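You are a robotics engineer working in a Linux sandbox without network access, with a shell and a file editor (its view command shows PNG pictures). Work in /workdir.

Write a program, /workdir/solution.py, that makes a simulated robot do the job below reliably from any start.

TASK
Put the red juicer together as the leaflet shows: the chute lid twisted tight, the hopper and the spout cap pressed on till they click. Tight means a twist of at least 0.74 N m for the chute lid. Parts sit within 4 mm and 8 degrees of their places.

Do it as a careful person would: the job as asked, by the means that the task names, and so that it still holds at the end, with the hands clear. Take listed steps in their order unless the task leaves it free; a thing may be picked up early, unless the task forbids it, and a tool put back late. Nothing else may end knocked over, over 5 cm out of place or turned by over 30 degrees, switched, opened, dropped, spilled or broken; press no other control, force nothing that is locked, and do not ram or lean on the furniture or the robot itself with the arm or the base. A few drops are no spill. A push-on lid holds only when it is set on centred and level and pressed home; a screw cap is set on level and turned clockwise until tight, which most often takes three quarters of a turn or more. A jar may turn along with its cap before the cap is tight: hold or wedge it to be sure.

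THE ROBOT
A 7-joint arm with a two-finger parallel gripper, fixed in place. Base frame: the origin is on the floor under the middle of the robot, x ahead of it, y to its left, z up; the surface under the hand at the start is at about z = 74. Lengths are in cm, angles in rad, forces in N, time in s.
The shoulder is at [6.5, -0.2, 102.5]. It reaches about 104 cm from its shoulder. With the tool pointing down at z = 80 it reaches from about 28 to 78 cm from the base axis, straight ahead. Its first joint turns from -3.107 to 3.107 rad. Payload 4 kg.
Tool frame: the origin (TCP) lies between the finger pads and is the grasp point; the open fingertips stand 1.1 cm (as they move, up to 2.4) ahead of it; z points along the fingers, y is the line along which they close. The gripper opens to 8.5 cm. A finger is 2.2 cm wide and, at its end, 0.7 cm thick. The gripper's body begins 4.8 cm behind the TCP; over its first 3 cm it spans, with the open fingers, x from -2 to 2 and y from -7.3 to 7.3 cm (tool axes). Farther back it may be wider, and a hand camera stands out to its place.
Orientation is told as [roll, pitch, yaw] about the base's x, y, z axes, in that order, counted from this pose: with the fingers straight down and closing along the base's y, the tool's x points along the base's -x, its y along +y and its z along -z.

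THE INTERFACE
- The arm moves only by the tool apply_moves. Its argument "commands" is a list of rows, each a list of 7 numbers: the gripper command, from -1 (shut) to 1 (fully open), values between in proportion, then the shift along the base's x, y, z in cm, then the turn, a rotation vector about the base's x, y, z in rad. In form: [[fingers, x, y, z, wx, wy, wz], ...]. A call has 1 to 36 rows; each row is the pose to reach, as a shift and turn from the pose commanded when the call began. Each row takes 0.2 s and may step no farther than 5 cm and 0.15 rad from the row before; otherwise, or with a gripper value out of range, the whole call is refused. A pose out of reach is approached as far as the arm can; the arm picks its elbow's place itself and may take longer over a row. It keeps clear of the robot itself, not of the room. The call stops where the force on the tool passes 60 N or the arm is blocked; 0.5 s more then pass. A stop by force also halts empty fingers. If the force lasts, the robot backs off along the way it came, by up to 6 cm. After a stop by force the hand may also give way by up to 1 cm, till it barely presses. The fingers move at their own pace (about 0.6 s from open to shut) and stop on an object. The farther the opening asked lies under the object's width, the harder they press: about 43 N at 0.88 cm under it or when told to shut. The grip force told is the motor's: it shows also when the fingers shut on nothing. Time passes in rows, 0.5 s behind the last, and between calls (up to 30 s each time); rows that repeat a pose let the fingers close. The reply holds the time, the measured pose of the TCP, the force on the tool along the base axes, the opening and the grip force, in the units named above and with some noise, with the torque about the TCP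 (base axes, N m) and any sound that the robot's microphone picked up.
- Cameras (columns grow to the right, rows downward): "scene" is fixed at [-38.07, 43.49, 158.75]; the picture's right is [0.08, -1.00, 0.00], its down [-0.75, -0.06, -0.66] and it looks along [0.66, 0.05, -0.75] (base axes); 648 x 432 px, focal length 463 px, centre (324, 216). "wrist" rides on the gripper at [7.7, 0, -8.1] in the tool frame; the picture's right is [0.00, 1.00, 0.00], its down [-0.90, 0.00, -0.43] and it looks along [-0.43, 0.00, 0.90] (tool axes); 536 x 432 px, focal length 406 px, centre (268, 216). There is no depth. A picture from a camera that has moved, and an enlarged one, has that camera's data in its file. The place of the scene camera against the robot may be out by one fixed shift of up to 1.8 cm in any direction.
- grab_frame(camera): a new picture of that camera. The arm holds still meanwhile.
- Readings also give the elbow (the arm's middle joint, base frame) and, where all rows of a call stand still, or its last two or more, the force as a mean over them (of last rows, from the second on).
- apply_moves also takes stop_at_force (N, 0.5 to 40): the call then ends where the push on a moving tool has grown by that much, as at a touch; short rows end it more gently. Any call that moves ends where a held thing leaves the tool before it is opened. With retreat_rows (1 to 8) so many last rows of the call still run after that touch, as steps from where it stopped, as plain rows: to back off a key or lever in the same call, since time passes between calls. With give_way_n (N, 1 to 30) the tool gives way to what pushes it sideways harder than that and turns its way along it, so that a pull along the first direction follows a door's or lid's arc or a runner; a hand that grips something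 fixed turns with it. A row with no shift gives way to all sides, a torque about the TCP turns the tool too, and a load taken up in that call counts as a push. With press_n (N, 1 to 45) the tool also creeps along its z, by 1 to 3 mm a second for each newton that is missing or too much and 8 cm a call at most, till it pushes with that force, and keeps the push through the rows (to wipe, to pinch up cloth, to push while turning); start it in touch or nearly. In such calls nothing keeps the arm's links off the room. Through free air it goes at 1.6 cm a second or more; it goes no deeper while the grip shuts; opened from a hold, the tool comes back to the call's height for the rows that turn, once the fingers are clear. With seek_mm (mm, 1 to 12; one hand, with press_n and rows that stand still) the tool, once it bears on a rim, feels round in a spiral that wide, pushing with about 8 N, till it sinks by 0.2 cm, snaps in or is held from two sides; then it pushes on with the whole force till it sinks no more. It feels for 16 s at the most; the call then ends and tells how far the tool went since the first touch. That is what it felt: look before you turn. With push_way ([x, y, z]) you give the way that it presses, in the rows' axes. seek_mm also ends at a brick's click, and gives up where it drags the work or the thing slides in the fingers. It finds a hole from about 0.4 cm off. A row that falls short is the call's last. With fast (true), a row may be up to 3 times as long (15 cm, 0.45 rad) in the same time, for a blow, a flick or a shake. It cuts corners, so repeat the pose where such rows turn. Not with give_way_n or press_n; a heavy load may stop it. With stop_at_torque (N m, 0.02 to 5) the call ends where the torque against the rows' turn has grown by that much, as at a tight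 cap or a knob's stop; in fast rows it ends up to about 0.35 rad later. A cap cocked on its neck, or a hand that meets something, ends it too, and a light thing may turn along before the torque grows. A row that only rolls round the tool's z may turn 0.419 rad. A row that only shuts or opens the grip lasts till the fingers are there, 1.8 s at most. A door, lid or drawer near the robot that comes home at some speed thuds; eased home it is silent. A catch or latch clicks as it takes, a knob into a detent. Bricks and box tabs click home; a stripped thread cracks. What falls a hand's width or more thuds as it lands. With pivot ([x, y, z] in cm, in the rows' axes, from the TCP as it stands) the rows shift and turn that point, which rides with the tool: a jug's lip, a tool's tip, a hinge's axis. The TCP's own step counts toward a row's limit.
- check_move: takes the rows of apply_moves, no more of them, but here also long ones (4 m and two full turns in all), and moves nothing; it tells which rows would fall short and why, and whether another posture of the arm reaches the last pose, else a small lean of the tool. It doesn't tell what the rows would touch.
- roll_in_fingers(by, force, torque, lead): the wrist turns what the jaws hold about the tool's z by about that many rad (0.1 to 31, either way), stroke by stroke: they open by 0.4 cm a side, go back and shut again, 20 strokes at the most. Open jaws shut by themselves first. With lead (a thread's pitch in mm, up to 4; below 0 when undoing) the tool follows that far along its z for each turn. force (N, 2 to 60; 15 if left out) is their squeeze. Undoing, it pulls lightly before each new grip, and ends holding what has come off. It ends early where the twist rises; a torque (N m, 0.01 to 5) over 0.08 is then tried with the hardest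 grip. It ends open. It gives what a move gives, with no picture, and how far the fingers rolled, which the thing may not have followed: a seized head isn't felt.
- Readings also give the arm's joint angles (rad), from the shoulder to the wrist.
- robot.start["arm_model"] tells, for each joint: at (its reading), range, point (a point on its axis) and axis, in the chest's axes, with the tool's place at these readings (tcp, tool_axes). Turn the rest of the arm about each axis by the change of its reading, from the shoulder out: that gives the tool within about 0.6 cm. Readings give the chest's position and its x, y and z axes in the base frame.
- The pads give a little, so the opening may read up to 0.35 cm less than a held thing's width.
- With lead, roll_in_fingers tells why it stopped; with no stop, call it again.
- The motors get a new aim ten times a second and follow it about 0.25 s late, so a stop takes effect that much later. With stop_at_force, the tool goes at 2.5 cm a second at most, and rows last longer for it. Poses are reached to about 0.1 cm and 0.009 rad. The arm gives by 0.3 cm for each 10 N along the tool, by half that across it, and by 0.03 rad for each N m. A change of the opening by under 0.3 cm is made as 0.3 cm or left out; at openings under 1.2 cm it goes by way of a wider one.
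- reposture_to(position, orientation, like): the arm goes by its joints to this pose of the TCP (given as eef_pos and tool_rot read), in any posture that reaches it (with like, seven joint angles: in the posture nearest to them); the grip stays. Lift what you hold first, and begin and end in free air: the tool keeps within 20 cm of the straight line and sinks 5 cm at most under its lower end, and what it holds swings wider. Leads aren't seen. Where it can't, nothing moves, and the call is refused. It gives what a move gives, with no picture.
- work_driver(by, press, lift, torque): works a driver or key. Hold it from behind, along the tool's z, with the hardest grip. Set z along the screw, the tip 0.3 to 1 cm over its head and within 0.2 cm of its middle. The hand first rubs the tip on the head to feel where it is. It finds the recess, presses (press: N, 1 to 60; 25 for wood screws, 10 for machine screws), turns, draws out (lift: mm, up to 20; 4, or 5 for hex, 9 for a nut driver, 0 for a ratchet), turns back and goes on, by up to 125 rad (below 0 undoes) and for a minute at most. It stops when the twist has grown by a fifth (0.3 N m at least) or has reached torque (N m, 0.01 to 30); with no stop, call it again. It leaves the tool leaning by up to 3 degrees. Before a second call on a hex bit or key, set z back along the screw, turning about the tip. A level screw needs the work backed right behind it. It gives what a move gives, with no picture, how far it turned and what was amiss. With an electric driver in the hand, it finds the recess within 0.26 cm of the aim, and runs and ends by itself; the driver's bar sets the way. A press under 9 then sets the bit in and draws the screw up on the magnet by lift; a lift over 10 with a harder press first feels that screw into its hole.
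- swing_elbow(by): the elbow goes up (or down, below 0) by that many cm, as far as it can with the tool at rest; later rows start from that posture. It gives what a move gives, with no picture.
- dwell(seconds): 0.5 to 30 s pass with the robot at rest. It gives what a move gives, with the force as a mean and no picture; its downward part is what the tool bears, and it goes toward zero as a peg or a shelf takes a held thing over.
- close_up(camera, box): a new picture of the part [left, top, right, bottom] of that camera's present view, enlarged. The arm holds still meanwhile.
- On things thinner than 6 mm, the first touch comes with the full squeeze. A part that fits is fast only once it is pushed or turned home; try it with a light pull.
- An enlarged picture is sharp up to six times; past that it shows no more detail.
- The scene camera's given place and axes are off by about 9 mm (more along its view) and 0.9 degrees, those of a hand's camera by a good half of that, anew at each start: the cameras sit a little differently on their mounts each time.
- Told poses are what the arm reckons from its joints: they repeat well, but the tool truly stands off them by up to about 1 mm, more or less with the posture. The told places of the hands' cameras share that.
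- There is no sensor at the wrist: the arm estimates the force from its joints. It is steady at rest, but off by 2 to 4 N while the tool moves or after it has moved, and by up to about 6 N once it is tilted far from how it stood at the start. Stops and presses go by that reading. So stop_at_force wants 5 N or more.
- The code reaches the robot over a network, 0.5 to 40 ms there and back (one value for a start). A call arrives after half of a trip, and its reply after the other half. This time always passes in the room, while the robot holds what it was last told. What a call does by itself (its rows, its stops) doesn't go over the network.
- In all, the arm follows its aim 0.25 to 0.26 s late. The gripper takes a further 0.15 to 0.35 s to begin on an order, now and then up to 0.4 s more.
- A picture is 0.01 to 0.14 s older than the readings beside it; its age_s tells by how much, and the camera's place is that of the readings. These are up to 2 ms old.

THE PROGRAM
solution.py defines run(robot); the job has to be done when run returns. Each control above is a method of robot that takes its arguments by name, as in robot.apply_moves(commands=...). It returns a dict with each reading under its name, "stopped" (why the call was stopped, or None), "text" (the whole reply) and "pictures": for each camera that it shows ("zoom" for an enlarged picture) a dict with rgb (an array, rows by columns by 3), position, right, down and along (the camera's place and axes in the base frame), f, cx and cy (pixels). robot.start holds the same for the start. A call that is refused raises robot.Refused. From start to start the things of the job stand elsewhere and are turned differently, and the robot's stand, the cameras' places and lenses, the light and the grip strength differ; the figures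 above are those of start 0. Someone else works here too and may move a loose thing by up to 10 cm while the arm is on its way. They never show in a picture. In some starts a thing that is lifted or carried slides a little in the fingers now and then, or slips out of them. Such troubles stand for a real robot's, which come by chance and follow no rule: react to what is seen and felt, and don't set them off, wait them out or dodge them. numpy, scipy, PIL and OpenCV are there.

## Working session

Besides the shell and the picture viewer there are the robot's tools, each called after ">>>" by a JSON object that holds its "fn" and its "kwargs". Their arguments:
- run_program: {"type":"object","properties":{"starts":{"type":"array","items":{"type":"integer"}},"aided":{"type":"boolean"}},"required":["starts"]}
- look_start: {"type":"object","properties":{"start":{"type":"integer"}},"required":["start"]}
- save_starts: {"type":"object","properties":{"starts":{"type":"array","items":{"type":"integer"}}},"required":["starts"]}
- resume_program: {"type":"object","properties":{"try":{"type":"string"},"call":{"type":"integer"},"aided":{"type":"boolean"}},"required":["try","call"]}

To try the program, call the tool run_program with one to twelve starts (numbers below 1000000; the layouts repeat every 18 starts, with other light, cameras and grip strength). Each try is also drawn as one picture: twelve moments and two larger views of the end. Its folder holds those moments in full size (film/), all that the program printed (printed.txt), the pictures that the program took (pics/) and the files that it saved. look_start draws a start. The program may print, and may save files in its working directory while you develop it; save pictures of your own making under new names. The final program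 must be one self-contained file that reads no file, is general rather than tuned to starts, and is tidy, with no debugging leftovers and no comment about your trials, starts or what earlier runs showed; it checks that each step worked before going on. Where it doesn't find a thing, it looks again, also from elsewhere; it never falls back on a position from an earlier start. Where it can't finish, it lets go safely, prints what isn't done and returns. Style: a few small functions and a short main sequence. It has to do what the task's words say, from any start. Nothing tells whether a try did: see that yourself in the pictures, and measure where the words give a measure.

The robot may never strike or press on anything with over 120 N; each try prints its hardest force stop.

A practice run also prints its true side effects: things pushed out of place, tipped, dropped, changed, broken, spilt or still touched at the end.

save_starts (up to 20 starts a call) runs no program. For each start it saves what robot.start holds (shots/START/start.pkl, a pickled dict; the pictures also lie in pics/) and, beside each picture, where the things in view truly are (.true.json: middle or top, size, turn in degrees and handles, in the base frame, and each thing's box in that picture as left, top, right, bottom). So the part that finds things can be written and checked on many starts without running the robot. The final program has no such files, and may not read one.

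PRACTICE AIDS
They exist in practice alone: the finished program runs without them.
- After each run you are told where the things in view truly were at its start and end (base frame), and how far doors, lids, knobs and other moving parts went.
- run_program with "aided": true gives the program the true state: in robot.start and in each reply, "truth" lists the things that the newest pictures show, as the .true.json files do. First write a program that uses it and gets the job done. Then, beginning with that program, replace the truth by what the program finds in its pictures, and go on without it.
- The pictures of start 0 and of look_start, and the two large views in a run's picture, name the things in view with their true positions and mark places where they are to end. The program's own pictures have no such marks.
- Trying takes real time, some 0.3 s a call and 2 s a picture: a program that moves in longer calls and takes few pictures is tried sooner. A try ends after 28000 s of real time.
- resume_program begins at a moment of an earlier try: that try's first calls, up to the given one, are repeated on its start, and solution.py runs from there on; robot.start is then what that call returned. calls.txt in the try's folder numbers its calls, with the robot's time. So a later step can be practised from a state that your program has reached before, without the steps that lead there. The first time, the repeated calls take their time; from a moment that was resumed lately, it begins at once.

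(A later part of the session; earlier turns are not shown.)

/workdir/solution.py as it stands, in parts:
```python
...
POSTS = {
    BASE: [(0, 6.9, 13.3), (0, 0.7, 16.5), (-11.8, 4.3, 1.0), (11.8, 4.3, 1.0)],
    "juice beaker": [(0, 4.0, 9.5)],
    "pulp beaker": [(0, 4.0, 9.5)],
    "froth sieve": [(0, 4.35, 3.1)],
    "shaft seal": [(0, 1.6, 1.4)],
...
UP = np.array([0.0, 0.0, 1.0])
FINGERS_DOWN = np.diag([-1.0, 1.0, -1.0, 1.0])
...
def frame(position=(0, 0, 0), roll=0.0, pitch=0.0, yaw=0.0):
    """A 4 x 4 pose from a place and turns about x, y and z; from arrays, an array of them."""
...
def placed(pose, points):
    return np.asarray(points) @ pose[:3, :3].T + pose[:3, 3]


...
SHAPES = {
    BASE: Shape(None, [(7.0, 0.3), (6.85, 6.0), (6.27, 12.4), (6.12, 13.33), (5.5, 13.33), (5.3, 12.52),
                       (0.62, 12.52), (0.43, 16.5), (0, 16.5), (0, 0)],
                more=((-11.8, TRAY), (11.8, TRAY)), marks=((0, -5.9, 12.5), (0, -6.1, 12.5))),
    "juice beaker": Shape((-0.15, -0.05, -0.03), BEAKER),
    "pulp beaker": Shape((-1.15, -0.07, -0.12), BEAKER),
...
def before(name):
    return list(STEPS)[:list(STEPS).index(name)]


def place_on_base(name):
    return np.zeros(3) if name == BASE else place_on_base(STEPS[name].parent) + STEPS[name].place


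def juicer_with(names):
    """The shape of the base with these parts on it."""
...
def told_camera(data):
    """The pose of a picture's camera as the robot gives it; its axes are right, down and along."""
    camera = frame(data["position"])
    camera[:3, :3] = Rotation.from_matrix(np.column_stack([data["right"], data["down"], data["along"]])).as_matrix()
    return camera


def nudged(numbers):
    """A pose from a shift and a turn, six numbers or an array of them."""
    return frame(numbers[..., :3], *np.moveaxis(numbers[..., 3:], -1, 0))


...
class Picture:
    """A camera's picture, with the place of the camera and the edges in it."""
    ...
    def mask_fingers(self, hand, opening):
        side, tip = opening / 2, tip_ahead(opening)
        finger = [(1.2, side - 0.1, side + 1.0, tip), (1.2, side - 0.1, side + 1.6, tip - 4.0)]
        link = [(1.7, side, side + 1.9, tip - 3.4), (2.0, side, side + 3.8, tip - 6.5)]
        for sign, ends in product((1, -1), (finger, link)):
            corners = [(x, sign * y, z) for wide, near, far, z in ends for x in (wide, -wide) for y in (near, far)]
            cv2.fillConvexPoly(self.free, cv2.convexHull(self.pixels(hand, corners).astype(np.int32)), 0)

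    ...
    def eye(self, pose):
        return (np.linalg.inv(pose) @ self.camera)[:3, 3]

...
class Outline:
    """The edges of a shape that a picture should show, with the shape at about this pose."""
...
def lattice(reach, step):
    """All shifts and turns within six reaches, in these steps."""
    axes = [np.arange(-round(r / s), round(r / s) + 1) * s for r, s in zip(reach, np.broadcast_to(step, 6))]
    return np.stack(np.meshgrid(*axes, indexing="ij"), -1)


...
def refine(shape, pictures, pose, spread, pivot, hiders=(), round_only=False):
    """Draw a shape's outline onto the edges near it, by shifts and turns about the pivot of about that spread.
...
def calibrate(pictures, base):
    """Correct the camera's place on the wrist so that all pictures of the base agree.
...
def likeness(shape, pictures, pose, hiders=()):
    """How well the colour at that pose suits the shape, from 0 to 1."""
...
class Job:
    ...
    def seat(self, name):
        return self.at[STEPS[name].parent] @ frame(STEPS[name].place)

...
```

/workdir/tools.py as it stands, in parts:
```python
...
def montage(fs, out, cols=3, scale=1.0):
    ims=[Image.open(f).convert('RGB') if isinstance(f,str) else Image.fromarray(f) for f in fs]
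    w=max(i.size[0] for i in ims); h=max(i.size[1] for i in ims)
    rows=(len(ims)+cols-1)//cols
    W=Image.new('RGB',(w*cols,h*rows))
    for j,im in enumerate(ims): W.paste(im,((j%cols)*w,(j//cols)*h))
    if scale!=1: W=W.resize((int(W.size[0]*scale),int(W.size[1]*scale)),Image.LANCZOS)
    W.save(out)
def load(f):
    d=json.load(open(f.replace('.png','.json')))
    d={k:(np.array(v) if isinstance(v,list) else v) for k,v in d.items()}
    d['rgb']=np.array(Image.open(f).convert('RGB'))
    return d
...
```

>>> {"fn": "run_program", "kwargs": {"starts": [112,113,114,115,116,117,118,119,120,121,122,123]}}

```text
start 112: the program ran to its end; ended at 567 s after 355 calls; force stops 0; side effects: none; picture: runs/042_start112/film.png
truly, at the start (base frame, cm): motor base middle [40.5, 33.6, 82.2], turned -44.0 degrees; juice beaker middle [43.8, 53.1, 78.8], turned 20.0 degrees; pulp beaker middle [55.9, 45.0, 78.8], turned -93.0 degrees; froth sieve middle [65.9, 36.7, 75.5], turned 25.0 degrees; shaft seal middle [62.6, -2.7, 74.7], turned -132.0 degrees; juicing bowl middle [18.4, 65.3, 77.6], turned 43.0 degrees; wiper cage middle [19.4, 47.1, 76.5], turned -46.0 degrees; cone strainer middle [32.8, 61.1, 76.8], turned -43.0 degrees; screw auger middle [75.9, 27.6, 78.4], turned 75.0 degrees; food pusher middle [81.7, 18.3, 79.6], turned -108.0 degrees; spout cap middle [39.0, 20.6, 75.0], turned -147.0 degrees; chute lid middle [70.9, 9.7, 79.6], turned 42.0 degrees; feed hopper middle [57.7, 16.5, 76.2], turned -58.0 degrees
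truly, at the end (base frame, cm): motor base middle [40.5, 33.6, 82.2], turned -45.0 degrees; juice beaker middle [32.2, 41.9, 79.4], turned 25.0 degrees; pulp beaker middle [48.8, 25.4, 79.4], turned -89.0 degrees; froth sieve middle [32.3, 41.9, 84.1], turned 27.0 degrees; juicing bowl middle [40.3, 33.5, 90.1], turned -44.0 degrees; food pusher middle [40.4, 33.6, 102.7], turned -105.0 degrees; spout cap middle [33.0, 40.9, 90.6], turned -147.0 degrees; chute lid middle [40.4, 33.6, 98.1], turned -46.0 degrees; feed hopper middle [40.4, 33.6, 104.7], turned -56.0 degrees
truly, parts that move: green tray right inner wall turns from 90 (shut) to 0 (open) degrees: -0 at the start, -0 to -0 on the way, -0 at the end; green tray right wall top turns from 90 (shut) to 0 (open) degrees: -0 at the start, -0 to -0 on the way, -0 at the end; green tray right outer wall turns from 90 (shut) to 0 (open) degrees: 0 at the start, 0 to 0 on the way, 0 at the end
Trying again: the part has slipped out of the fingers.
The juicer is put together.

start 113: the program ran to its end; ended at 522 s after 349 calls; force stops 0; side effects: none; picture: runs/042_start113/film.png
truly, at the start (base frame, cm): motor base middle [36.6, 36.3, 82.2], turned -45.0 degrees; juice beaker middle [37.9, 53.6, 78.8], turned -133.0 degrees; pulp beaker middle [64.0, 38.4, 78.8], turned 43.0 degrees; froth sieve middle [58.1, 25.3, 75.5], turned -40.0 degrees; shaft seal middle [61.5, 1.0, 74.7], turned 99.0 degrees; juicing bowl middle [12.0, 64.4, 77.6], turned 45.0 degrees; wiper cage middle [16.7, 49.8, 76.5], turned -47.0 degrees; cone strainer middle [31.5, 63.5, 76.8], turned 20.0 degrees; screw auger middle [48.1, 47.5, 78.4], turned -32.0 degrees; food pusher middle [63.0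, 10.9, 79.6], turned -78.0 degrees; spout cap middle [24.1, 34.9, 75.0], turned 26.0 degrees; chute lid middle [79.7, 32.0, 79.6], turned 89.0 degrees; feed hopper middle [48.6, 16.1, 76.2], turned 43.0 degrees; green tray right inner wall middle [4.1, 73.0, 74.1], turned to -0.0 degrees (shut 90.0, open 0.0); green tray right front ear middle [-5.8, 71.5, 74.1], turned to -0.0 degrees (shut 90.0, open 0.0); green tray right wall top middle [2.1, 74.9, 74.1], turned to -0.0 degrees (shut 90.0, open 0.0)
truly, at the end (base frame, cm): motor base middle [36.6, 36.3, 82.2], turned -45.0 degrees; juice beaker middle [28.2, 44.5, 79.4], turned -130.0 degrees; pulp beaker middle [44.9, 28.0, 79.4], turned 93.0 degrees; froth sieve middle [28.2, 44.5, 84.1], turned -33.0 degrees; juicing bowl middle [36.5, 36.1, 90.1], turned -44.0 degrees; food pusher middle [36.7, 36.2, 102.7], turned -78.0 degrees; spout cap middle [29.2, 43.5, 90.6], turned -22.0 degrees; chute lid middle [36.6, 36.2, 98.1], turned 2.0 degrees; feed hopper middle [36.6, 36.2, 104.7], turned 39.0 degrees
truly, parts that move: green tray right inner wall turns from 90 (shut) to 0 (open) degrees: -0 at the start, -0 to -0 on the way, -0 at the end; green tray right front ear turns from 90 (shut) to 0 (open) degrees: -0 at the start, -0 to -0 on the way, -0 at the end; green tray right wall top turns from 90 (shut) to 0 (open) degrees: -0 at the start, -0 to -0 on the way, -0 at the end; green tray right outer wall turns from 90 (shut) to 0 (open) degrees: 0 at the start, 0 to 0 on the way, 0 at the end
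The juicer is put together.

start 114: the program ran to its end; ended at 586 s after 359 calls; force stops 0; side effects: none; picture: runs/042_start114/film.png
truly, at the start (base frame, cm): motor base middle [36.6, 36.3, 82.2], turned -45.0 degrees; juice beaker middle [41.5, 56.1, 78.8], turned 58.0 degrees; pulp beaker middle [54.6, 47.5, 78.8], turned 86.0 degrees; froth sieve middle [72.0, 39.1, 75.5], turned -148.0 degrees; juicing bowl middle [9.7, 63.8, 77.6], turned 42.0 degrees; wiper cage middle [16.3, 49.4, 76.5], turned 134.0 degrees; cone strainer middle [25.9, 58.7, 76.8], turned -114.0 degrees; screw auger middle [80.8, 26.5, 78.4], turned 96.0 degrees; food pusher middle [58.4, 6.6, 79.6], turned -123.0 degrees; spout cap middle [46.6, 42.4, 75.0], turned 130.0 degrees; chute lid middle [69.3, 14.6, 79.6], turned 38.0 degrees; feed hopper middle [50.2, 13.3, 76.2], turned -55.0 degrees
truly, at the end (base frame, cm): motor base middle [36.6, 36.3, 82.2], turned -45.0 degrees; juice beaker middle [28.1, 44.5, 79.4], turned 64.0 degrees; pulp beaker middle [45.0, 27.9, 79.4], turned 91.0 degrees; froth sieve middle [28.0, 44.6, 84.1], turned -159.0 degrees; juicing bowl middle [36.4, 36.1, 90.1], turned -45.0 degrees; food pusher middle [36.5, 36.3, 102.7], turned -124.0 degrees; spout cap middle [29.1, 43.5, 90.6], turned -162.0 degrees; chute lid middle [36.5, 36.3, 98.1], turned -51.0 degrees; feed hopper middle [36.6, 36.3, 104.7], turned -58.0 degrees
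truly, parts that move: green tray right inner wall turns from 90 (shut) to 0 (open) degrees: -0 at the start, -0 to -0 on the way, -0 at the end; green tray right back ear turns from 90 (shut) to 0 (open) degrees: 0 at the start, 0 to 0 on the way, 0 at the end; green tray right wall top turns from 90 (shut) to 0 (open) degrees: -0 at the start, -0 to -0 on the way, -0 at the end; green tray right outer wall turns from 90 (shut) to 0 (open) degrees: 0 at the start, 0 to 0 on the way, 0 at the end; green tray right front ear turns from 90 (shut) to 0 (open) degrees: -0 at the start, -0 to -0 on the way, -0 at the end
Trying again: the part has slipped out of the fingers.
The juicer is put together.

start 115: the program ran to its end; ended at 498 s after 320 calls; force stops 0; side effects: none; picture: runs/042_start115/film.png
truly, at the start (base frame, cm): motor base middle [22.9, 37.7, 82.2], turned -45.0 degrees; juice beaker middle [55.8, 47.1, 78.8], turned -42.0 degrees; pulp beaker middle [38.7, 41.8, 78.8], turned -72.0 degrees; froth sieve middle [42.5, 55.4, 75.5], turned -126.0 degrees; shaft seal middle [44.2, 11.0, 74.7], turned -98.0 degrees; juicing bowl middle [-0.2, 67.9, 77.6], turned 46.0 degrees; wiper cage middle [6.2, 53.9, 76.5], turned -45.0 degrees; cone strainer middle [17.7, 65.2, 76.8], turned 170.0 degrees; screw auger middle [49.0, 29.6, 78.4], turned 106.0 degrees; food pusher middle [68.1, 26.3, 79.6], turned 113.0 degrees; spout cap middle [27.5, 50.7, 75.0], turned 44.0 degrees; chute lid middle [56.8, 15.2, 79.6], turned 40.0 degrees; feed hopper middle [39.4, 20.1, 76.2], turned 34.0 degrees
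truly, at the end (base frame, cm): motor base middle [22.9, 37.7, 82.2], turned -45.0 degrees; juice beaker middle [14.6, 46.1, 79.4], turned -48.0 degrees; pulp beaker middle [31.3, 29.4, 79.4], turned -79.0 degrees; froth sieve middle [14.7, 46.0, 84.1], turned -120.0 degrees; juicing bowl middle [22.8, 37.5, 90.1], turned -44.0 degrees; food pusher middle [23.0, 37.7, 102.7], turned 108.0 degrees; spout cap middle [15.5, 44.9, 90.6], turned 62.0 degrees; chute lid middle [23.0, 37.7, 98.1], turned -46.0 degrees; feed hopper middle [23.0, 37.7, 104.7], turned 39.0 degrees
truly, parts that move: green tray right inner wall turns from 90 (shut) to 0 (open) degrees: -0 at the start, -0 to -0 on the way, -0 at the end; green tray right wall top turns from 90 (shut) to 0 (open) degrees: -0 at the start, -0 to -0 on the way, -0 at the end; green tray right front ear turns from 90 (shut) to 0 (open) degrees: -0 at the start, -0 to -0 on the way, -0 at the end; green tray right outer wall turns from 90 (shut) to 0 (open) degrees: 0 at the start, 0 to 0 on the way, 0 at the end
The juicer is put together.

start 116: the program ran to its end; ended at 519 s after 340 calls; force stops 0; side effects: none; picture: runs/042_start116/film.png
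truly, at the start (base frame, cm): motor base middle [38.7, 39.2, 82.2], turned -45.0 degrees; juice beaker middle [47.3, 58.4, 78.8], turned 41.0 degrees; pulp beaker middle [60.4, 49.6, 78.8], turned -64.0 degrees; froth sieve middle [64.5, 29.5, 75.5], turned 7.0 degrees; juicing bowl middle [14.4, 67.5, 77.6], turned 40.0 degrees; wiper cage middle [24.5, 57.9, 76.5], turned -45.0 degrees; cone strainer middle [37.3, 68.6, 76.8], turned -21.0 degrees; screw auger middle [75.7, 42.0, 78.4], turned 15.0 degrees; food pusher middle [61.9, 12.7, 79.6], turned -34.0 degrees; spout cap middle [38.5, 24.7, 75.0], turned -170.0 degrees; chute lid middle [74.7, 15.7, 79.6], turned -46.0 degrees; feed hopper middle [53.0, 19.9, 76.2], turned 45.0 degrees
truly, at the end (base frame, cm): motor base middle [38.7, 39.2, 82.2], turned -45.0 degrees; juice beaker middle [30.2, 47.5, 79.4], turned 7.0 degrees; pulp beaker middle [47.3, 30.9, 79.4], turned 7.0 degrees; froth sieve middle [30.2, 47.4, 84.1], turned 14.0 degrees; juicing bowl middle [38.6, 39.0, 90.1], turned -44.0 degrees; food pusher middle [38.9, 39.1, 102.7], turned -35.0 degrees; spout cap middle [31.3, 46.4, 90.6], turned 169.0 degrees; chute lid middle [38.8, 39.2, 98.1], turned -135.0 degrees; feed hopper middle [38.8, 39.2, 104.7], turned 2.0 degrees
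truly, parts that move: green tray right inner wall turns from 90 (shut) to 0 (open) degrees: -0 at the start, -0 to -0 on the way, -0 at the end; green tray right wall top turns from 90 (shut) to 0 (open) degrees: -0 at the start, -0 to -0 on the way, -0 at the end; green tray right front ear turns from 90 (shut) to 0 (open) degrees: -0 at the start, -0 to -0 on the way, -0 at the end; green tray right outer wall turns from 90 (shut) to 0 (open) degrees: 0 at the start, 0 to 0 on the way, 0 at the end
The juicer is put together.

start 117: the program ran to its end; ended at 505 s after 315 calls; force stops 0; side effects: none; picture: runs/042_start117/film.png
truly, at the start (base frame, cm): motor base middle [43.6, 36.3, 82.2], turned -45.0 degrees; juice beaker middle [56.0, 47.1, 78.8], turned -168.0 degrees; pulp beaker middle [60.9, 36.3, 78.8], turned -45.0 degrees; froth sieve middle [75.5, 9.5, 75.5], turned 140.0 degrees; shaft seal middle [69.3, 1.4, 74.7], turned 161.0 degrees; juicing bowl middle [20.5, 66.9, 77.6], turned 43.0 degrees; wiper cage middle [22.8, 50.0, 76.5], turned -47.0 degrees; cone strainer middle [38.8, 62.3, 76.8], turned -44.0 degrees; screw auger middle [68.8, 27.2, 78.4], turned 22.0 degrees; food pusher middle [64.1, 6.9, 79.6], turned -77.0 degrees; spout cap middle [44.6, 20.9, 75.0], turned -1.0 degrees; chute lid middle [74.8, 44.4, 79.6], turned 66.0 degrees; feed hopper middle [57.7, 16.0, 76.2], turned 130.0 degrees
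truly, at the end (base frame, cm): motor base middle [43.6, 36.3, 82.2], turned -45.0 degrees; juice beaker middle [35.3, 44.6, 79.4], turned -177.0 degrees; pulp beaker middle [51.9, 27.8, 79.4], turned -43.0 degrees; froth sieve middle [35.2, 44.6, 84.1], turned 142.0 degrees; juicing bowl middle [43.6, 36.0, 90.1], turned -45.0 degrees; food pusher middle [43.6, 36.1, 102.7], turned -78.0 degrees; spout cap middle [36.4, 43.6, 90.6], turned 51.0 degrees; chute lid middle [43.7, 36.2, 98.1], turned -22.0 degrees; feed hopper middle [43.7, 36.2, 104.7], turned 131.0 degrees
truly, parts that move: green tray right inner wall turns from 90 (shut) to 0 (open) degrees: -0 at the start, -0 to -0 on the way, -0 at the end; green tray right wall top turns from 90 (shut) to 0 (open) degrees: -0 at the start, -0 to -0 on the way, -0 at the end; green tray right outer wall turns from 90 (shut) to 0 (open) degrees: 0 at the start, 0 to 0 on the way, 0 at the end; green tray right front ear turns from 90 (shut) to 0 (open) degrees: -0 at the start, -0 to -0 on the way, -0 at the end
The juicer is put together.

start 118: the program ran to its end; ended at 1042 s after 458 calls; force stops 0; side effects: none; picture: runs/042_start118/film.png
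truly, at the start (base frame, cm): motor base middle [40.1, 32.7, 82.2], turned -45.0 degrees; juice beaker middle [43.0, 50.6, 78.8], turned -48.0 degrees; pulp beaker middle [52.0, 39.3, 78.8], turned 50.0 degrees; froth sieve middle [78.1, 22.8, 75.5], turned -13.0 degrees; shaft seal middle [66.5, -1.1, 74.7], turned -52.0 degrees; juicing bowl middle [22.1, 68.8, 77.6], turned -136.0 degrees; wiper cage middle [19.2, 44.9, 76.5], turned -43.0 degrees; cone strainer middle [32.7, 58.0, 76.8], turned -43.0 degrees; screw auger middle [66.3, 41.8, 78.4], turned 128.0 degrees; food pusher middle [59.6, 3.6, 79.6], turned -121.0 degrees; spout cap middle [25.7, 32.9, 75.0], turned -88.0 degrees; chute lid middle [70.3, 9.7, 79.6], turned 39.0 degrees; feed hopper middle [54.5, 14.9, 76.2], turned 44.0 degrees
truly, at the end (base frame, cm): motor base middle [40.1, 32.7, 82.2], turned -45.0 degrees; juice beaker middle [31.7, 41.1, 79.4], turned -49.0 degrees; pulp beaker middle [48.5, 24.5, 79.4], turned 19.0 degrees; froth sieve middle [31.6, 41.2, 84.1], turned -18.0 degrees; shaft seal middle [40.1, 32.7, 87.2], turned -57.0 degrees; juicing bowl middle [40.0, 32.6, 90.1], turned -46.0 degrees; wiper cage middle [40.2, 32.5, 90.1], turned -46.0 degrees; cone strainer middle [41.0, 31.3, 93.8], turned -58.0 degrees; screw auger middle [66.3, 41.8, 78.4], turned 128.0 degrees; food pusher middle [59.6, 3.6, 79.6], turned -121.0 degrees; spout cap middle [32.8, 40.1, 90.6], turned -58.0 degrees; chute lid middle [70.3, 9.7, 79.6], turned 39.0 degrees; feed hopper middle [54.5, 14.9, 76.2], turned 44.0 degrees
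truly, parts that move: green tray right inner wall turns from 90 (shut) to 0 (open) degrees: -0 at the start, -0 to -0 on the way, -0 at the end; green tray right wall top turns from 90 (shut) to 0 (open) degrees: -0 at the start, -0 to -0 on the way, -0 at the end; green tray right outer wall turns from 90 (shut) to 0 (open) degrees: 0 at the start, 0 to 0 on the way, 0 at the end; green tray right front ear turns from 90 (shut) to 0 (open) degrees: -0 at the start, -0 to -0 on the way, -0 at the end
Trying again: the part has slipped out of the fingers.
Trying again: the cone strainer is nowhere to be seen.
Trying again: the cone strainer is nowhere to be seen.
Trying again: the cone strainer is nowhere to be seen.
Trying again: the cone strainer is nowhere to be seen.
Stopped: the cone strainer could not be fitted. Not done: cone strainer, screw auger, chute lid, feed hopper, food pusher.

start 119: the program ran to its end; ended at 546 s after 344 calls; force stops 0; side effects: none; picture: runs/042_start119/film.png
truly, at the start (base frame, cm): motor base middle [33.0, 46.9, 82.2], turned -45.0 degrees; juice beaker middle [35.5, 68.2, 78.8], turned 136.0 degrees; pulp beaker middle [45.0, 58.4, 78.8], turned 164.0 degrees; froth sieve middle [56.9, 45.7, 75.5], turned -123.0 degrees; shaft seal middle [53.3, 37.4, 74.7], turned 55.0 degrees; juicing bowl middle [12.2, 80.5, 77.6], turned 46.0 degrees; wiper cage middle [12.0, 60.3, 76.5], turned -39.0 degrees; cone strainer middle [21.7, 69.2, 76.8], turned -42.0 degrees; screw auger middle [78.8, 48.9, 78.4], turned 5.0 degrees; food pusher middle [61.4, 19.6, 79.6], turned -49.0 degrees; spout cap middle [20.8, 45.5, 75.0], turned 65.0 degrees; chute lid middle [69.2, 32.7, 79.6], turned -69.0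 degrees; feed hopper middle [48.3, 24.4, 76.2], turned 47.0 degrees
truly, at the end (base frame, cm): motor base middle [33.0, 46.9, 82.2], turned -46.0 degrees; juice beaker middle [24.6, 55.3, 79.4], turned 84.0 degrees; pulp beaker middle [41.3, 38.4, 79.4], turned -178.0 degrees; froth sieve middle [24.7, 55.3, 84.1], turned -126.0 degrees; juicing bowl middle [32.9, 46.8, 90.1], turned -45.0 degrees; food pusher middle [32.9, 46.9, 102.7], turned -51.0 degrees; spout cap middle [25.7, 54.3, 90.6], turned 4.0 degrees; chute lid middle [33.0, 46.9, 98.1], turned -162.0 degrees; feed hopper middle [33.0, 46.9, 104.7], turned 43.0 degrees
truly, parts that move: green tray right inner wall turns from 90 (shut) to 0 (open) degrees: -0 at the start, -0 to -0 on the way, -0 at the end; green tray right wall top turns from 90 (shut) to 0 (open) degrees: -0 at the start, -0 to -0 on the way, -0 at the end; green tray right outer wall turns from 90 (shut) to 0 (open) degrees: 0 at the start, 0 to 0 on the way, 0 at the end
Trying again: the pulp beaker is not where it should be.
The juicer is put together.

start 120: the program ran to its end; ended at 638 s after 393 calls; force stops 0; side effects: none; picture: runs/042_start120/film.png
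truly, at the start (base frame, cm): motor base middle [31.1, 39.4, 82.2], turned -41.0 degrees; juice beaker middle [37.3, 60.9, 78.8], turned 140.0 degrees; pulp beaker middle [54.8, 28.8, 78.8], turned 136.0 degrees; froth sieve middle [60.2, 51.5, 75.5], turned 64.0 degrees; shaft seal middle [58.9, 9.7, 74.7], turned -58.0 degrees; juicing bowl middle [9.8, 72.0, 77.6], turned 45.0 degrees; wiper cage middle [16.5, 59.2, 76.5], turned 40.0 degrees; cone strainer middle [26.3, 67.8, 76.8], turned 51.0 degrees; screw auger middle [45.0, 49.6, 78.4], turned -68.0 degrees; food pusher middle [63.8, 19.6, 79.6], turned 83.0 degrees; spout cap middle [7.8, 54.0, 75.0], turned 144.0 degrees; chute lid middle [71.9, 32.2, 79.6], turned 149.0 degrees; feed hopper middle [45.5, 18.5, 76.2], turned 47.0 degrees
truly, at the end (base frame, cm): motor base middle [31.1, 39.4, 82.2], turned -42.0 degrees; juice beaker middle [22.1, 47.3, 79.4], turned 113.0 degrees; pulp beaker middle [39.8, 31.8, 79.4], turned 128.0 degrees; froth sieve middle [22.0, 47.4, 84.1], turned 16.0 degrees; juicing bowl middle [31.0, 39.2, 90.1], turned -41.0 degrees; food pusher middle [31.1, 39.3, 102.7], turned 82.0 degrees; spout cap middle [23.3, 46.2, 90.6], turned 84.0 degrees; chute lid middle [31.2, 39.3, 98.1], turned 56.0 degrees; feed hopper middle [31.2, 39.3, 104.7], turned 46.0 degrees
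truly, parts that move: green tray right inner wall turns from 90 (shut) to 0 (open) degrees: -0 at the start, -0 to -0 on the way, -0 at the end; green tray right wall top turns from 90 (shut) to 0 (open) degrees: -0 at the start, -0 to -0 on the way, -0 at the end; green tray right front ear turns from 90 (shut) to 0 (open) degrees: -0 at the start, -0 to -0 on the way, -0 at the end; green tray right outer wall turns from 90 (shut) to 0 (open) degrees: 0 at the start, 0 to 0 on the way, 0 at the end
Trying again: the part has slipped out of the fingers.
Trying again: the part has slipped out of the fingers.
The juicer is put together.

start 121: the program ran to its end; ended at 495 s after 315 calls; force stops 0; side effects: none; picture: runs/042_start121/film.png
truly, at the start (base frame, cm): motor base middle [48.3, 14.4, 82.2], turned -89.0 degrees; juice beaker middle [62.8, 24.8, 78.8], turned 127.0 degrees; pulp beaker middle [62.5, 3.6, 78.8], turned -96.0 degrees; froth sieve middle [79.9, -10.1, 75.5], turned 79.0 degrees; shaft seal middle [66.7, -12.4, 74.7], turned -58.0 degrees; juicing bowl middle [54.0, 52.1, 77.6], turned 0.0 degrees; wiper cage middle [46.3, 38.5, 76.5], turned -94.0 degrees; cone strainer middle [74.1, 39.8, 76.8], turned -56.0 degrees; screw auger middle [77.2, 1.8, 78.4], turned 137.0 degrees; food pusher middle [57.0, -10.6, 79.6], turned 83.0 degrees; spout cap middle [58.5, 16.3, 75.0], turned 93.0 degrees; chute lid middle [56.8, -23.1, 79.6], turned 173.0 degrees; feed hopper middle [46.0, -8.8, 76.2], turned -1.0 degrees
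truly, at the end (base frame, cm): motor base middle [48.3, 14.4, 82.2], turned -89.0 degrees; juice beaker middle [48.1, 26.2, 79.4], turned 125.0 degrees; pulp beaker middle [48.4, 2.6, 79.4], turned -90.0 degrees; froth sieve middle [48.1, 26.3, 84.1], turned 43.0 degrees; juicing bowl middle [48.0, 14.4, 90.1], turned -88.0 degrees; food pusher middle [48.1, 14.4, 102.7], turned 80.0 degrees; spout cap middle [47.9, 24.8, 90.6], turned 136.0 degrees; chute lid middle [48.2, 14.4, 98.1], turned 85.0 degrees; feed hopper middle [48.2, 14.4, 104.7], turned -4.0 degrees
truly, parts that move: green tray right inner wall turns from 90 (shut) to 0 (open) degrees: -0 at the start, -0 to -0 on the way, -0 at the end; green tray right wall top turns from 90 (shut) to 0 (open) degrees: -0 at the start, -0 to -0 on the way, -0 at the end; green tray right front ear turns from 90 (shut) to 0 (open) degrees: -0 at the start, -0 to -0 on the way, -0 at the end
The juicer is put together.

start 122: the program ran to its end; ended at 643 s after 392 calls; force stops 0; side effects: none; picture: runs/042_start122/film.png
truly, at the start (base frame, cm): motor base middle [45.8, 20.4, 82.2], turned -92.0 degrees; juice beaker middle [63.9, 21.7, 78.8], turned 89.0 degrees; pulp beaker middle [56.8, -3.6, 78.8], turned -156.0 degrees; froth sieve middle [82.2, 2.8, 75.5], turned -166.0 degrees; shaft seal middle [74.6, -6.0, 74.7], turned 121.0 degrees; juicing bowl middle [47.3, 60.2, 77.6], turned 9.0 degrees; wiper cage middle [41.0, 44.3, 76.5], turned -88.0 degrees; cone strainer middle [61.6, 43.5, 76.8], turned -110.0 degrees; screw auger middle [67.7, 9.1, 78.4], turned 83.0 degrees; food pusher middle [42.6, -16.8, 79.6], turned -87.0 degrees; spout cap middle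 [34.8, 21.4, 75.0], turned -16.0 degrees; chute lid middle [54.8, -18.5, 79.6], turned 11.0 degrees; feed hopper middle [39.9, -2.7, 76.2], turned -3.0 degrees
truly, at the end (base frame, cm): motor base middle [45.8, 20.4, 82.2], turned -92.0 degrees; juice beaker middle [46.4, 32.1, 79.4], turned 91.0 degrees; pulp beaker middle [45.4, 8.6, 79.4], turned -156.0 degrees; froth sieve middle [46.4, 32.1, 84.1], turned -127.0 degrees; juicing bowl middle [45.7, 20.3, 90.1], turned -91.0 degrees; food pusher middle [45.8, 20.3, 102.7], turned -83.0 degrees; spout cap middle [46.1, 30.7, 90.6], turned -62.0 degrees; chute lid middle [45.9, 20.3, 98.1], turned -75.0 degrees; feed hopper middle [45.9, 20.3, 104.7], turned 6.0 degrees
truly, parts that move: green tray right inner wall turns from 90 (shut) to 0 (open) degrees: -0 at the start, -0 to -0 on the way, -0 at the end; green tray right wall top turns from 90 (shut) to 0 (open) degrees: -0 at the start, -0 to -0 on the way, -0 at the end; green tray right outer wall turns from 90 (shut) to 0 (open) degrees: 0 at the start, 0 to 0 on the way, 0 at the end; green tray right front ear turns from 90 (shut) to 0 (open) degrees: -0 at the start, -0 to -0 on the way, -0 at the end; green tray right back ear turns from 90 (shut) to 0 (open) degrees: 0 at the start, 0 to 0 on the way, 0 at the end
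Trying again: the part has slipped out of the fingers.
Trying again: the part has slipped out of the fingers.
The juicer is put together.

start 123: the program ran to its end; ended at 584 s after 365 calls; force stops 0; side effects: none; picture: runs/042_start123/film.png
truly, at the start (base frame, cm): motor base middle [23.9, 38.3, 82.2], turned -45.0 degrees; juice beaker middle [38.8, 54.5, 78.8], turned 87.0 degrees; pulp beaker middle [42.5, 39.0, 78.8], turned -33.0 degrees; froth sieve middle [55.4, 50.5, 75.5], turned -63.0 degrees; shaft seal middle [53.7, 7.1, 74.7], turned -61.0 degrees; juicing bowl middle [1.5, 68.7, 77.6], turned 48.0 degrees; wiper cage middle [7.3, 54.8, 76.5], turned -48.0 degrees; cone strainer middle [18.4, 66.1, 76.8], turned -34.0 degrees; screw auger middle [65.3, 40.4, 78.4], turned 100.0 degrees; food pusher middle [50.2, 29.2, 79.6], turned -107.0 degrees; spout cap middle [25.2, 58.6, 75.0], turned 76.0 degrees; chute lid middle [57.3, 18.0, 79.6], turned 48.0 degrees; feed hopper middle [39.4, 19.4, 76.2], turned 52.0 degrees
truly, at the end (base frame, cm): motor base middle [24.2, 34.6, 82.2], turned -48.0 degrees; juice beaker middle [16.4, 43.3, 79.4], turned 91.0 degrees; pulp beaker middle [32.1, 25.8, 79.4], turned -34.0 degrees; froth sieve middle [16.4, 43.3, 84.1], turned -44.0 degrees; juicing bowl middle [24.0, 34.4, 90.1], turned -47.0 degrees; food pusher middle [24.2, 34.6, 102.7], turned -109.0 degrees; spout cap middle [17.1, 42.2, 90.6], turned 78.0 degrees; chute lid middle [24.2, 34.5, 98.1], turned -40.0 degrees; feed hopper middle [24.2, 34.5, 104.7], turned 49.0 degrees
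truly, parts that move: green tray right inner wall turns from 90 (shut) to 0 (open) degrees: -0 at the start, -0 to -0 on the way, -0 at the end; green tray right wall top turns from 90 (shut) to 0 (open) degrees: -0 at the start, -0 to -0 on the way, -0 at the end; green tray right front ear turns from 90 (shut) to 0 (open) degrees: -0 at the start, -0 to -0 on the way, -0 at the end; green tray right outer wall turns from 90 (shut) to 0 (open) degrees: 0 at the start, 0 to 0 on the way, 0 at the end
Trying again: the motor base has moved.
The juicer is put together.
```

View /workdir/runs/042_start118/film.png

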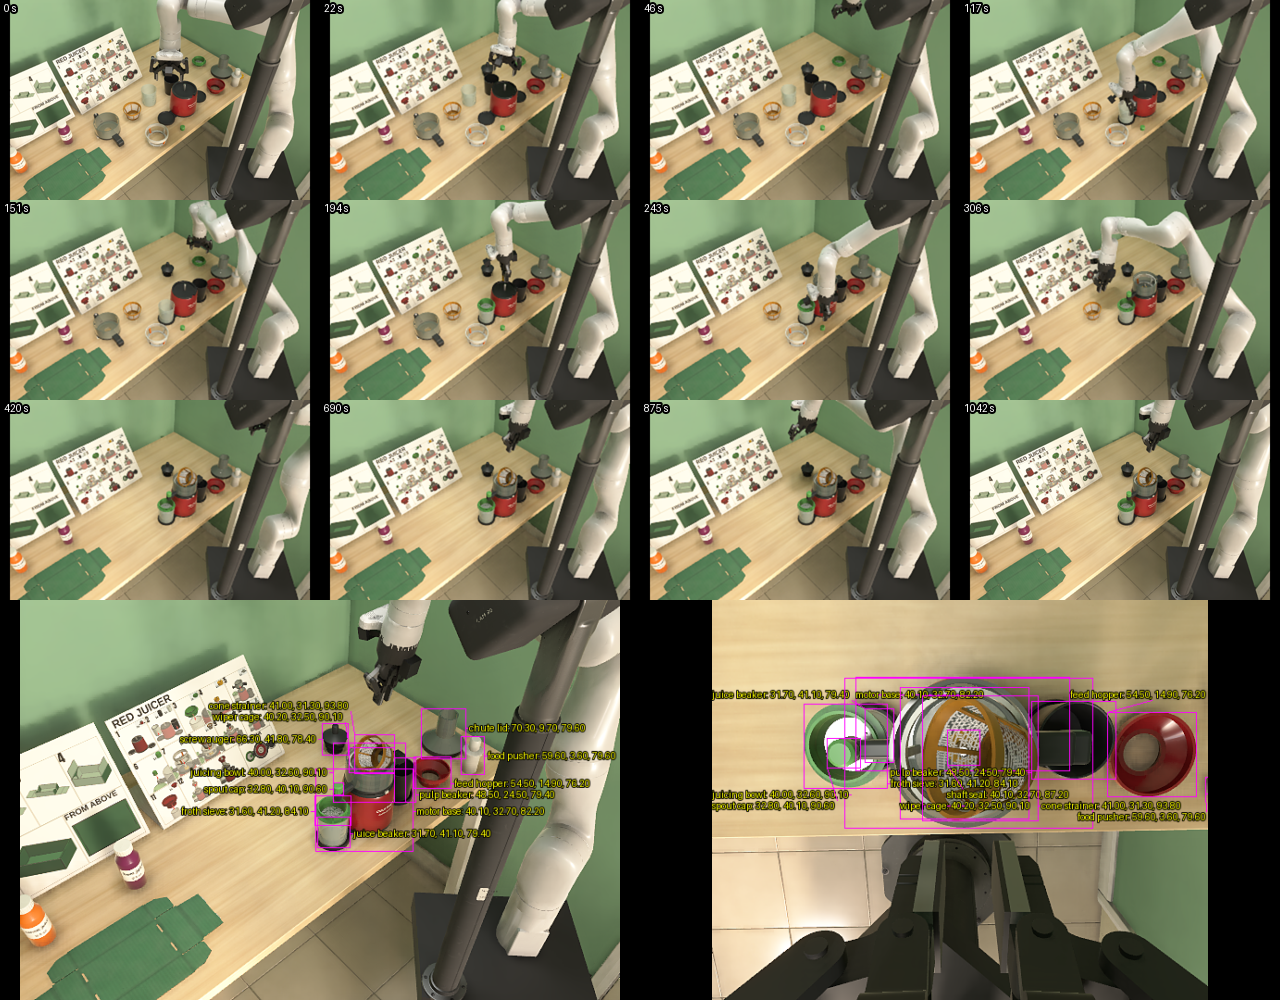

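```bash
cd /workdir; grep -n "grab" runs/042_start118/calls.txt | sed -n 48,75p | tr '\n' ';'; ls runs/042_start118/pics/*.png | sed -n 50,80p | tr '\n' ' '; cat src/drop.py
```

```text
193:193 301.8 s grab_frame;195:195 305.6 s grab_frame;197:197 307.4 s grab_frame;201:201 311.6 s grab_frame;207:207 321.6 s grab_frame;211:211 324.9 s grab_frame;215:215 328.7 s grab_frame;217:217 331.4 s grab_frame;220:220 334.1 s grab_frame;222:222 336.6 s grab_frame;225:225 369.0 s grab_frame;230:230 373.2 s grab_frame;235:235 377.3 s grab_frame;238:238 380.8 s grab_frame;242:242 385.2 s grab_frame;244:244 387.8 s grab_frame;248:248 421.9 s grab_frame;253:253 427.1 s grab_frame;258:258 433.0 s grab_frame;260:260 435.2 s grab_frame;265:265 439.1 s grab_frame;269:269 475.2 s grab_frame;274:274 512.3 s grab_frame;276:276 514.3 s grab_frame;281:281 518.9 s grab_frame;285:285 523.0 s grab_frame;289:289 526.2 s grab_frame;291:291 528.7 s grab_frame;runs/042_start118/pics/221_wrist.png runs/042_start118/pics/224_wrist.png runs/042_start118/pics/226_wrist.png runs/042_start118/pics/230_wrist.png runs/042_start118/pics/236_wrist.png runs/042_start118/pics/241_wrist.png runs/042_start118/pics/245_wrist.png runs/042_start118/pics/247_wrist.png runs/042_start118/pics/250_wrist.png runs/042_start118/pics/252_wrist.png runs/042_start118/pics/256_wrist.png runs/042_start118/pics/261_wrist.png runs/042_start118/pics/266_wrist.png runs/042_start118/pics/269_wrist.png runs/042_start118/pics/273_wrist.png runs/042_start118/pics/276_wrist.png runs/042_start118/pics/281_wrist.png runs/042_start118/pics/286_wrist.png runs/042_start118/pics/291_wrist.png runs/042_start118/pics/293_wrist.png runs/042_start118/pics/298_wrist.png runs/042_start118/pics/303_wrist.png runs/042_start118/pics/309_wrist.png runs/042_start118/pics/311_wrist.png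 runs/042_start118/pics/316_wrist.png runs/042_start118/pics/320_wrist.png runs/042_start118/pics/324_wrist.png runs/042_start118/pics/326_wrist.png runs/042_start118/pics/329_wrist.png runs/042_start118/pics/331_wrist.png runs/042_start118/pics/334_wrist.png 
# practice only: let parts fall on the way, once each, to exercise the recovery
_travel, _step2, DROPPED = Job.travel, Job.fit, set()
def _pick(self):
    rng = np.random.default_rng(int(abs(self.arm.robot.start['pictures']['wrist']['rgb'].astype(int).sum())) % 100000)
    return rng, {'screw auger', 'food pusher'} | set(rng.choice(['froth sieve', 'spout cap', 'wiper cage', 'cone strainer', 'feed hopper', 'shaft seal', 'chute lid', 'pulp beaker'], 2, replace=False))
def _drop(self, goal, name=None):
    if 'rng' not in STATE: STATE['rng'], STATE['drop'] = _pick(self)
    if name in STATE['drop'] and name not in DROPPED:
        DROPPED.add(name); arm = self.arm
        scene = arm.hand, goal, laden_balls(name, self.grip), self.posts(name), self.walls
        path = route(*scene) or route(*scene, spare=0.0)
        marks = np.cumsum([np.linalg.norm((a - b)[:3, 3]) for a, b in zip([arm.hand] + path, path)])
        k = int(np.searchsorted(marks, STATE['rng'].uniform(0.15, 0.75) * marks[-1]))
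        arm.go(path[:k + 1]); say('   DROP', name, arm.hand[:3, 3].round(1))
        arm.opening = min(8.5, arm.width + 1.5); arm.follow(path[k + 1:k + 6], step=2.5); arm.fingers(0)
        raise Trouble('dropped for the test')
    _travel(self, goal, name)
def _skip(self, name):
    try: _step2(self, name)
    except Trouble as t:
        say('   GAVE UP', name, t, STATE['known'].get(name))
        if name in (BOWL, 'chute lid', 'juice beaker', 'feed hopper'): raise
        del STEPS[name]; self.at.pop(name, None)
_again = Job.find_again
def _count(self, name):
    STATE[name] = STATE.get(name, 0) + 1
    if STATE[name] > 2: raise Trouble('enough')
    r = _again(self, name); t = STATE['known'].get(name); say('   FOUND', name, r, t['centre'], 'tilt', t['tilt'], miss(name, self.at[name])); return r
_plan = Job.plan
def _p(self, name):
    r = _plan(self, name)
    if is_toppled(self.at[name]): say('   PLAN', coordinates(self.at[name] @ r[0]).round(2), coordinates(r[1] @ r[0]).round(2))
    return r
Job.travel, Job.fit, Job.find_again, Job.plan = _drop, _skip, _count, _p
def _run(robot):
    job = Job(robot)
    try:
        job.get_bearings()
        for name in list(STEPS): job.fit(name)
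        say('end')
    except Trouble as t: say('Stopped', t)
wrap(globals(), 'find_toppled', lambda r, n, *a: dbg('   toppled', n, miss(n, r)))
```

```bash
cd /workdir && cat > t30.py <<'E'
import pickle,sys,glob,numpy as np
from tools import load, montage
from solution import *
run='runs/042_start118'
F=sorted(glob.glob(run+'/pics/*.png')); d0=load(F[1]); F=[f for f in F if '/000_' not in f]
calls=[int(l.split()[0]) for l in open(run+'/calls.txt') if 'grab_frame' in l]
mount=np.linalg.inv(frame([19.56,32.12,110.52])@FINGERS_DOWN)@told_camera(load('start0/pics/000_wrist.png'))
def P(f,c=np.eye(4)):
    p=Picture(load(f),c); p.mask_fingers(p.told@np.linalg.inv(mount),8.5); return p
if __name__=='__main__':
    base=frame([40.1,32.7,74],yaw=np.radians(-45))
    s,c=calibrate([P(f) for f in F[2:13]],base); print(s,c[:3,3])
    sel=[f for f,k in zip(F,calls) if 207<=k<=269]; print(len(sel))
    pickle.dump((c,sel),open('t30.pkl','wb'))
    montage([sel[i] for i in (2,5,8,11,14,16)],'v.png',3,0.8)
E
OMP_NUM_THREADS=1 python t30.py
```

```text
0.5214814 [-0.23272909  0.06578265 -0.3809317 ]
18
```

View /workdir/v.png

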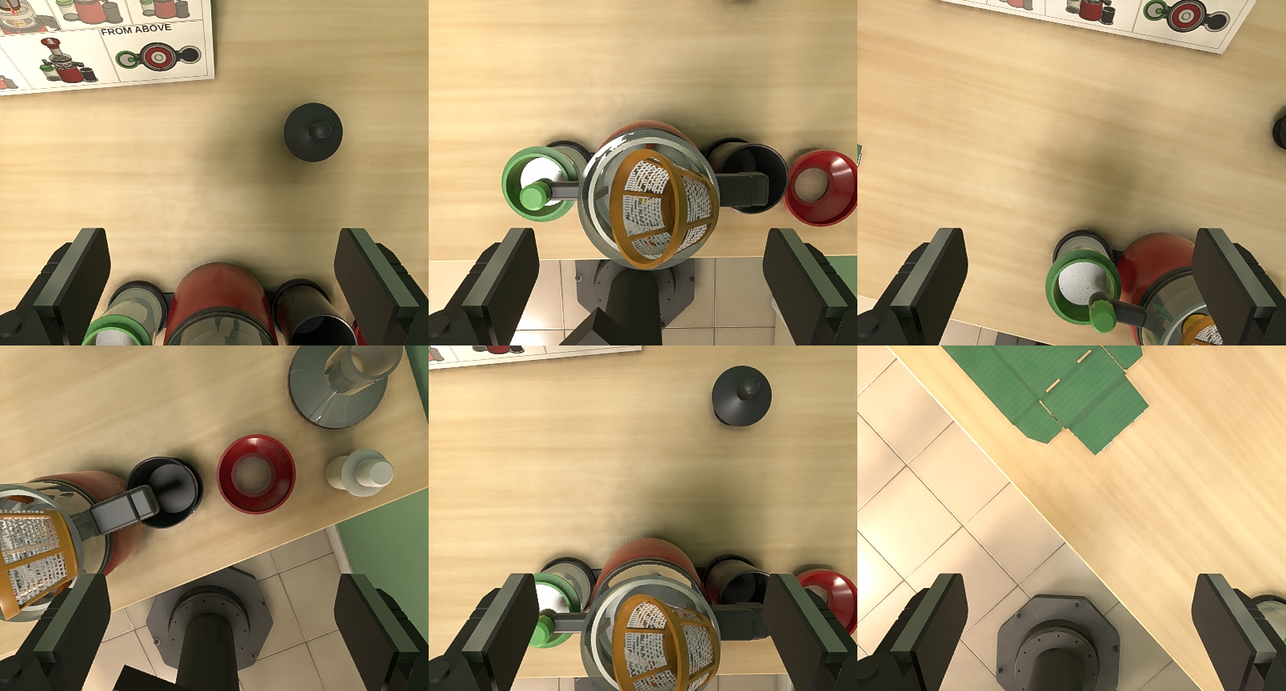

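```bash
cd /workdir && cat > askew.py <<'E'
import time
from solution import *
def find_askew(name, pictures, seat, juicer, step=0.5, blur=3, dt=0.18, keep=12, verbose=None):
    shape, half = SHAPES[name], POSTS[name][-1][2] / 2
    shifts, finds = nudged(lattice((5, 5, 3.5, 0, 0, 0), step).reshape(-1, 6)), []
    for tilt in np.arange(0, 1.8, dt):
        for yaw in np.linspace(0, 2 * np.pi, int(6.3 / dt * np.sin(tilt)) + 1, endpoint=False):
            pose = frame(seat[:3, 3] + (half + 3) * UP, pitch=tilt, yaw=yaw) @ frame(-half * UP)
            outlines = [Outline(picture, shape, pose, round_only=True, gap=14) for picture in pictures]
            strength = sum(outline.strength(shifts @ pose, blur) for outline in outlines)
            finds.append((strength.max() / (sum(len(o.points) for o in outlines) + 15), shifts[strength.argmax()] @ pose))
    fits = []
    for s, pose in sorted(finds, key=first)[::-1][:keep]:
        for _ in range(3):
            support, pose = refine(shape, pictures, pose, (0.5, 0.5, 0.5, 0.1, 0.1, 0), pose @ frame(half * UP), [juicer], True)
        fits.append((support, likeness(shape, pictures, pose, [juicer]), s, pose))
    return fits
if __name__=='__main__':
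    from t30 import *
    c,sel=pickle.load(open('t30.pkl','rb')); pics=[P(sel[i],c) for i in (5,11,14)]
    base=frame([40.1,32.7,74],yaw=np.radians(-45)); name='cone strainer'
    t0=time.time()
    for s,l,s0,p in find_askew(name,pics,base@frame(place_on_base(name)),(juicer_with(before(name)),base)):
        print('%.2f like %.2f coarse %.3f'%(s,l,s0),placed(p,2.9*UP).round(1),p[:3,2].round(2))
    print(time.time()-t0)
E
OMP_NUM_THREADS=1 python askew.py
```

```text
0.23 like 0.82 coarse 0.163 [41.2 31.4 93.6] [-0.36  0.69  0.62]
0.41 like 0.68 coarse 0.156 [41.  31.4 93.9] [-0.46  0.67  0.58]
0.18 like 0.27 coarse 0.153 [41.3 33.1 91.5] [ 0.09 -0.14  0.99]
0.17 like 0.26 coarse 0.150 [41.1 33.6 92.1] [ 0.19 -0.27  0.94]
0.18 like 0.25 coarse 0.146 [40.1 33.7 89.7] [-0.21 -0.06  0.98]
0.14 like 0.58 coarse 0.146 [40.1 33.7 89.8] [-0.25 -0.21  0.94]
0.17 like 0.27 coarse 0.146 [40.7 33.7 91.1] [ 0.01 -0.03  1.  ]
0.15 like 0.24 coarse 0.146 [40.6 33.6 90. ] [ 0.14 -0.01  0.99]
0.18 like 0.45 coarse 0.145 [40.2 32.2 94.1] [0.71 0.34 0.62]
0.24 like 0.83 coarse 0.145 [41.1 31.9 94.6] [-0.55  0.69  0.47]
0.17 like 0.45 coarse 0.144 [41.3 33.3 91.7] [ 0.02 -0.33  0.94]
0.17 like 0.24 coarse 0.144 [40.5 34.2 90.2] [-0.01 -0.22  0.98]
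18.2969651222229
```

```bash
cd /workdir && cat > t31.py <<'E'
import glob,json,numpy as np
from tools import montage
rows=[]
for s in (112,114,120,122):
    run='runs/042_start%d'%s
    F=[f for f in sorted(glob.glob(run+'/pics/*.png')) if '/000_' not in f]
    C=[l.split() for l in open(run+'/calls.txt') if 'grab_frame' in l]
    Z=[json.load(open(f.replace('.png','.json')))['position'] for f in F]
    i=20
    while i<len(F)-5:
        if all(abs(z[2]-120)<2.5 for z in Z[i:i+5]):
            print(s,C[i-1][:2],C[i][:2],np.round(Z[i-1]))
            rows+= [F[i-1],F[i],F[i+2],F[i+4],F[i+5]]; i+=6
            while i<len(F) and abs(Z[i][2]-120)<2.5: i+=1
        i+=1
montage(rows,'v.png',5,0.5)
E
python t31.py
```

```text
112 ['287', '429.2'] ['295', '440.7'] [67. 18. 90.]
114 ['316', '491.2'] ['321', '499.5'] [63. 11. 95.]
120 ['295', '440.1'] ['300', '447.3'] [54. 20. 90.]
120 ['323', '501.5'] ['328', '508.9'] [58. 19. 90.]
122 ['198', '305.5'] ['205', '316.7'] [60. 54. 91.]
122 ['328', '507.5'] ['333', '515.4'] [49. -1. 90.]
```

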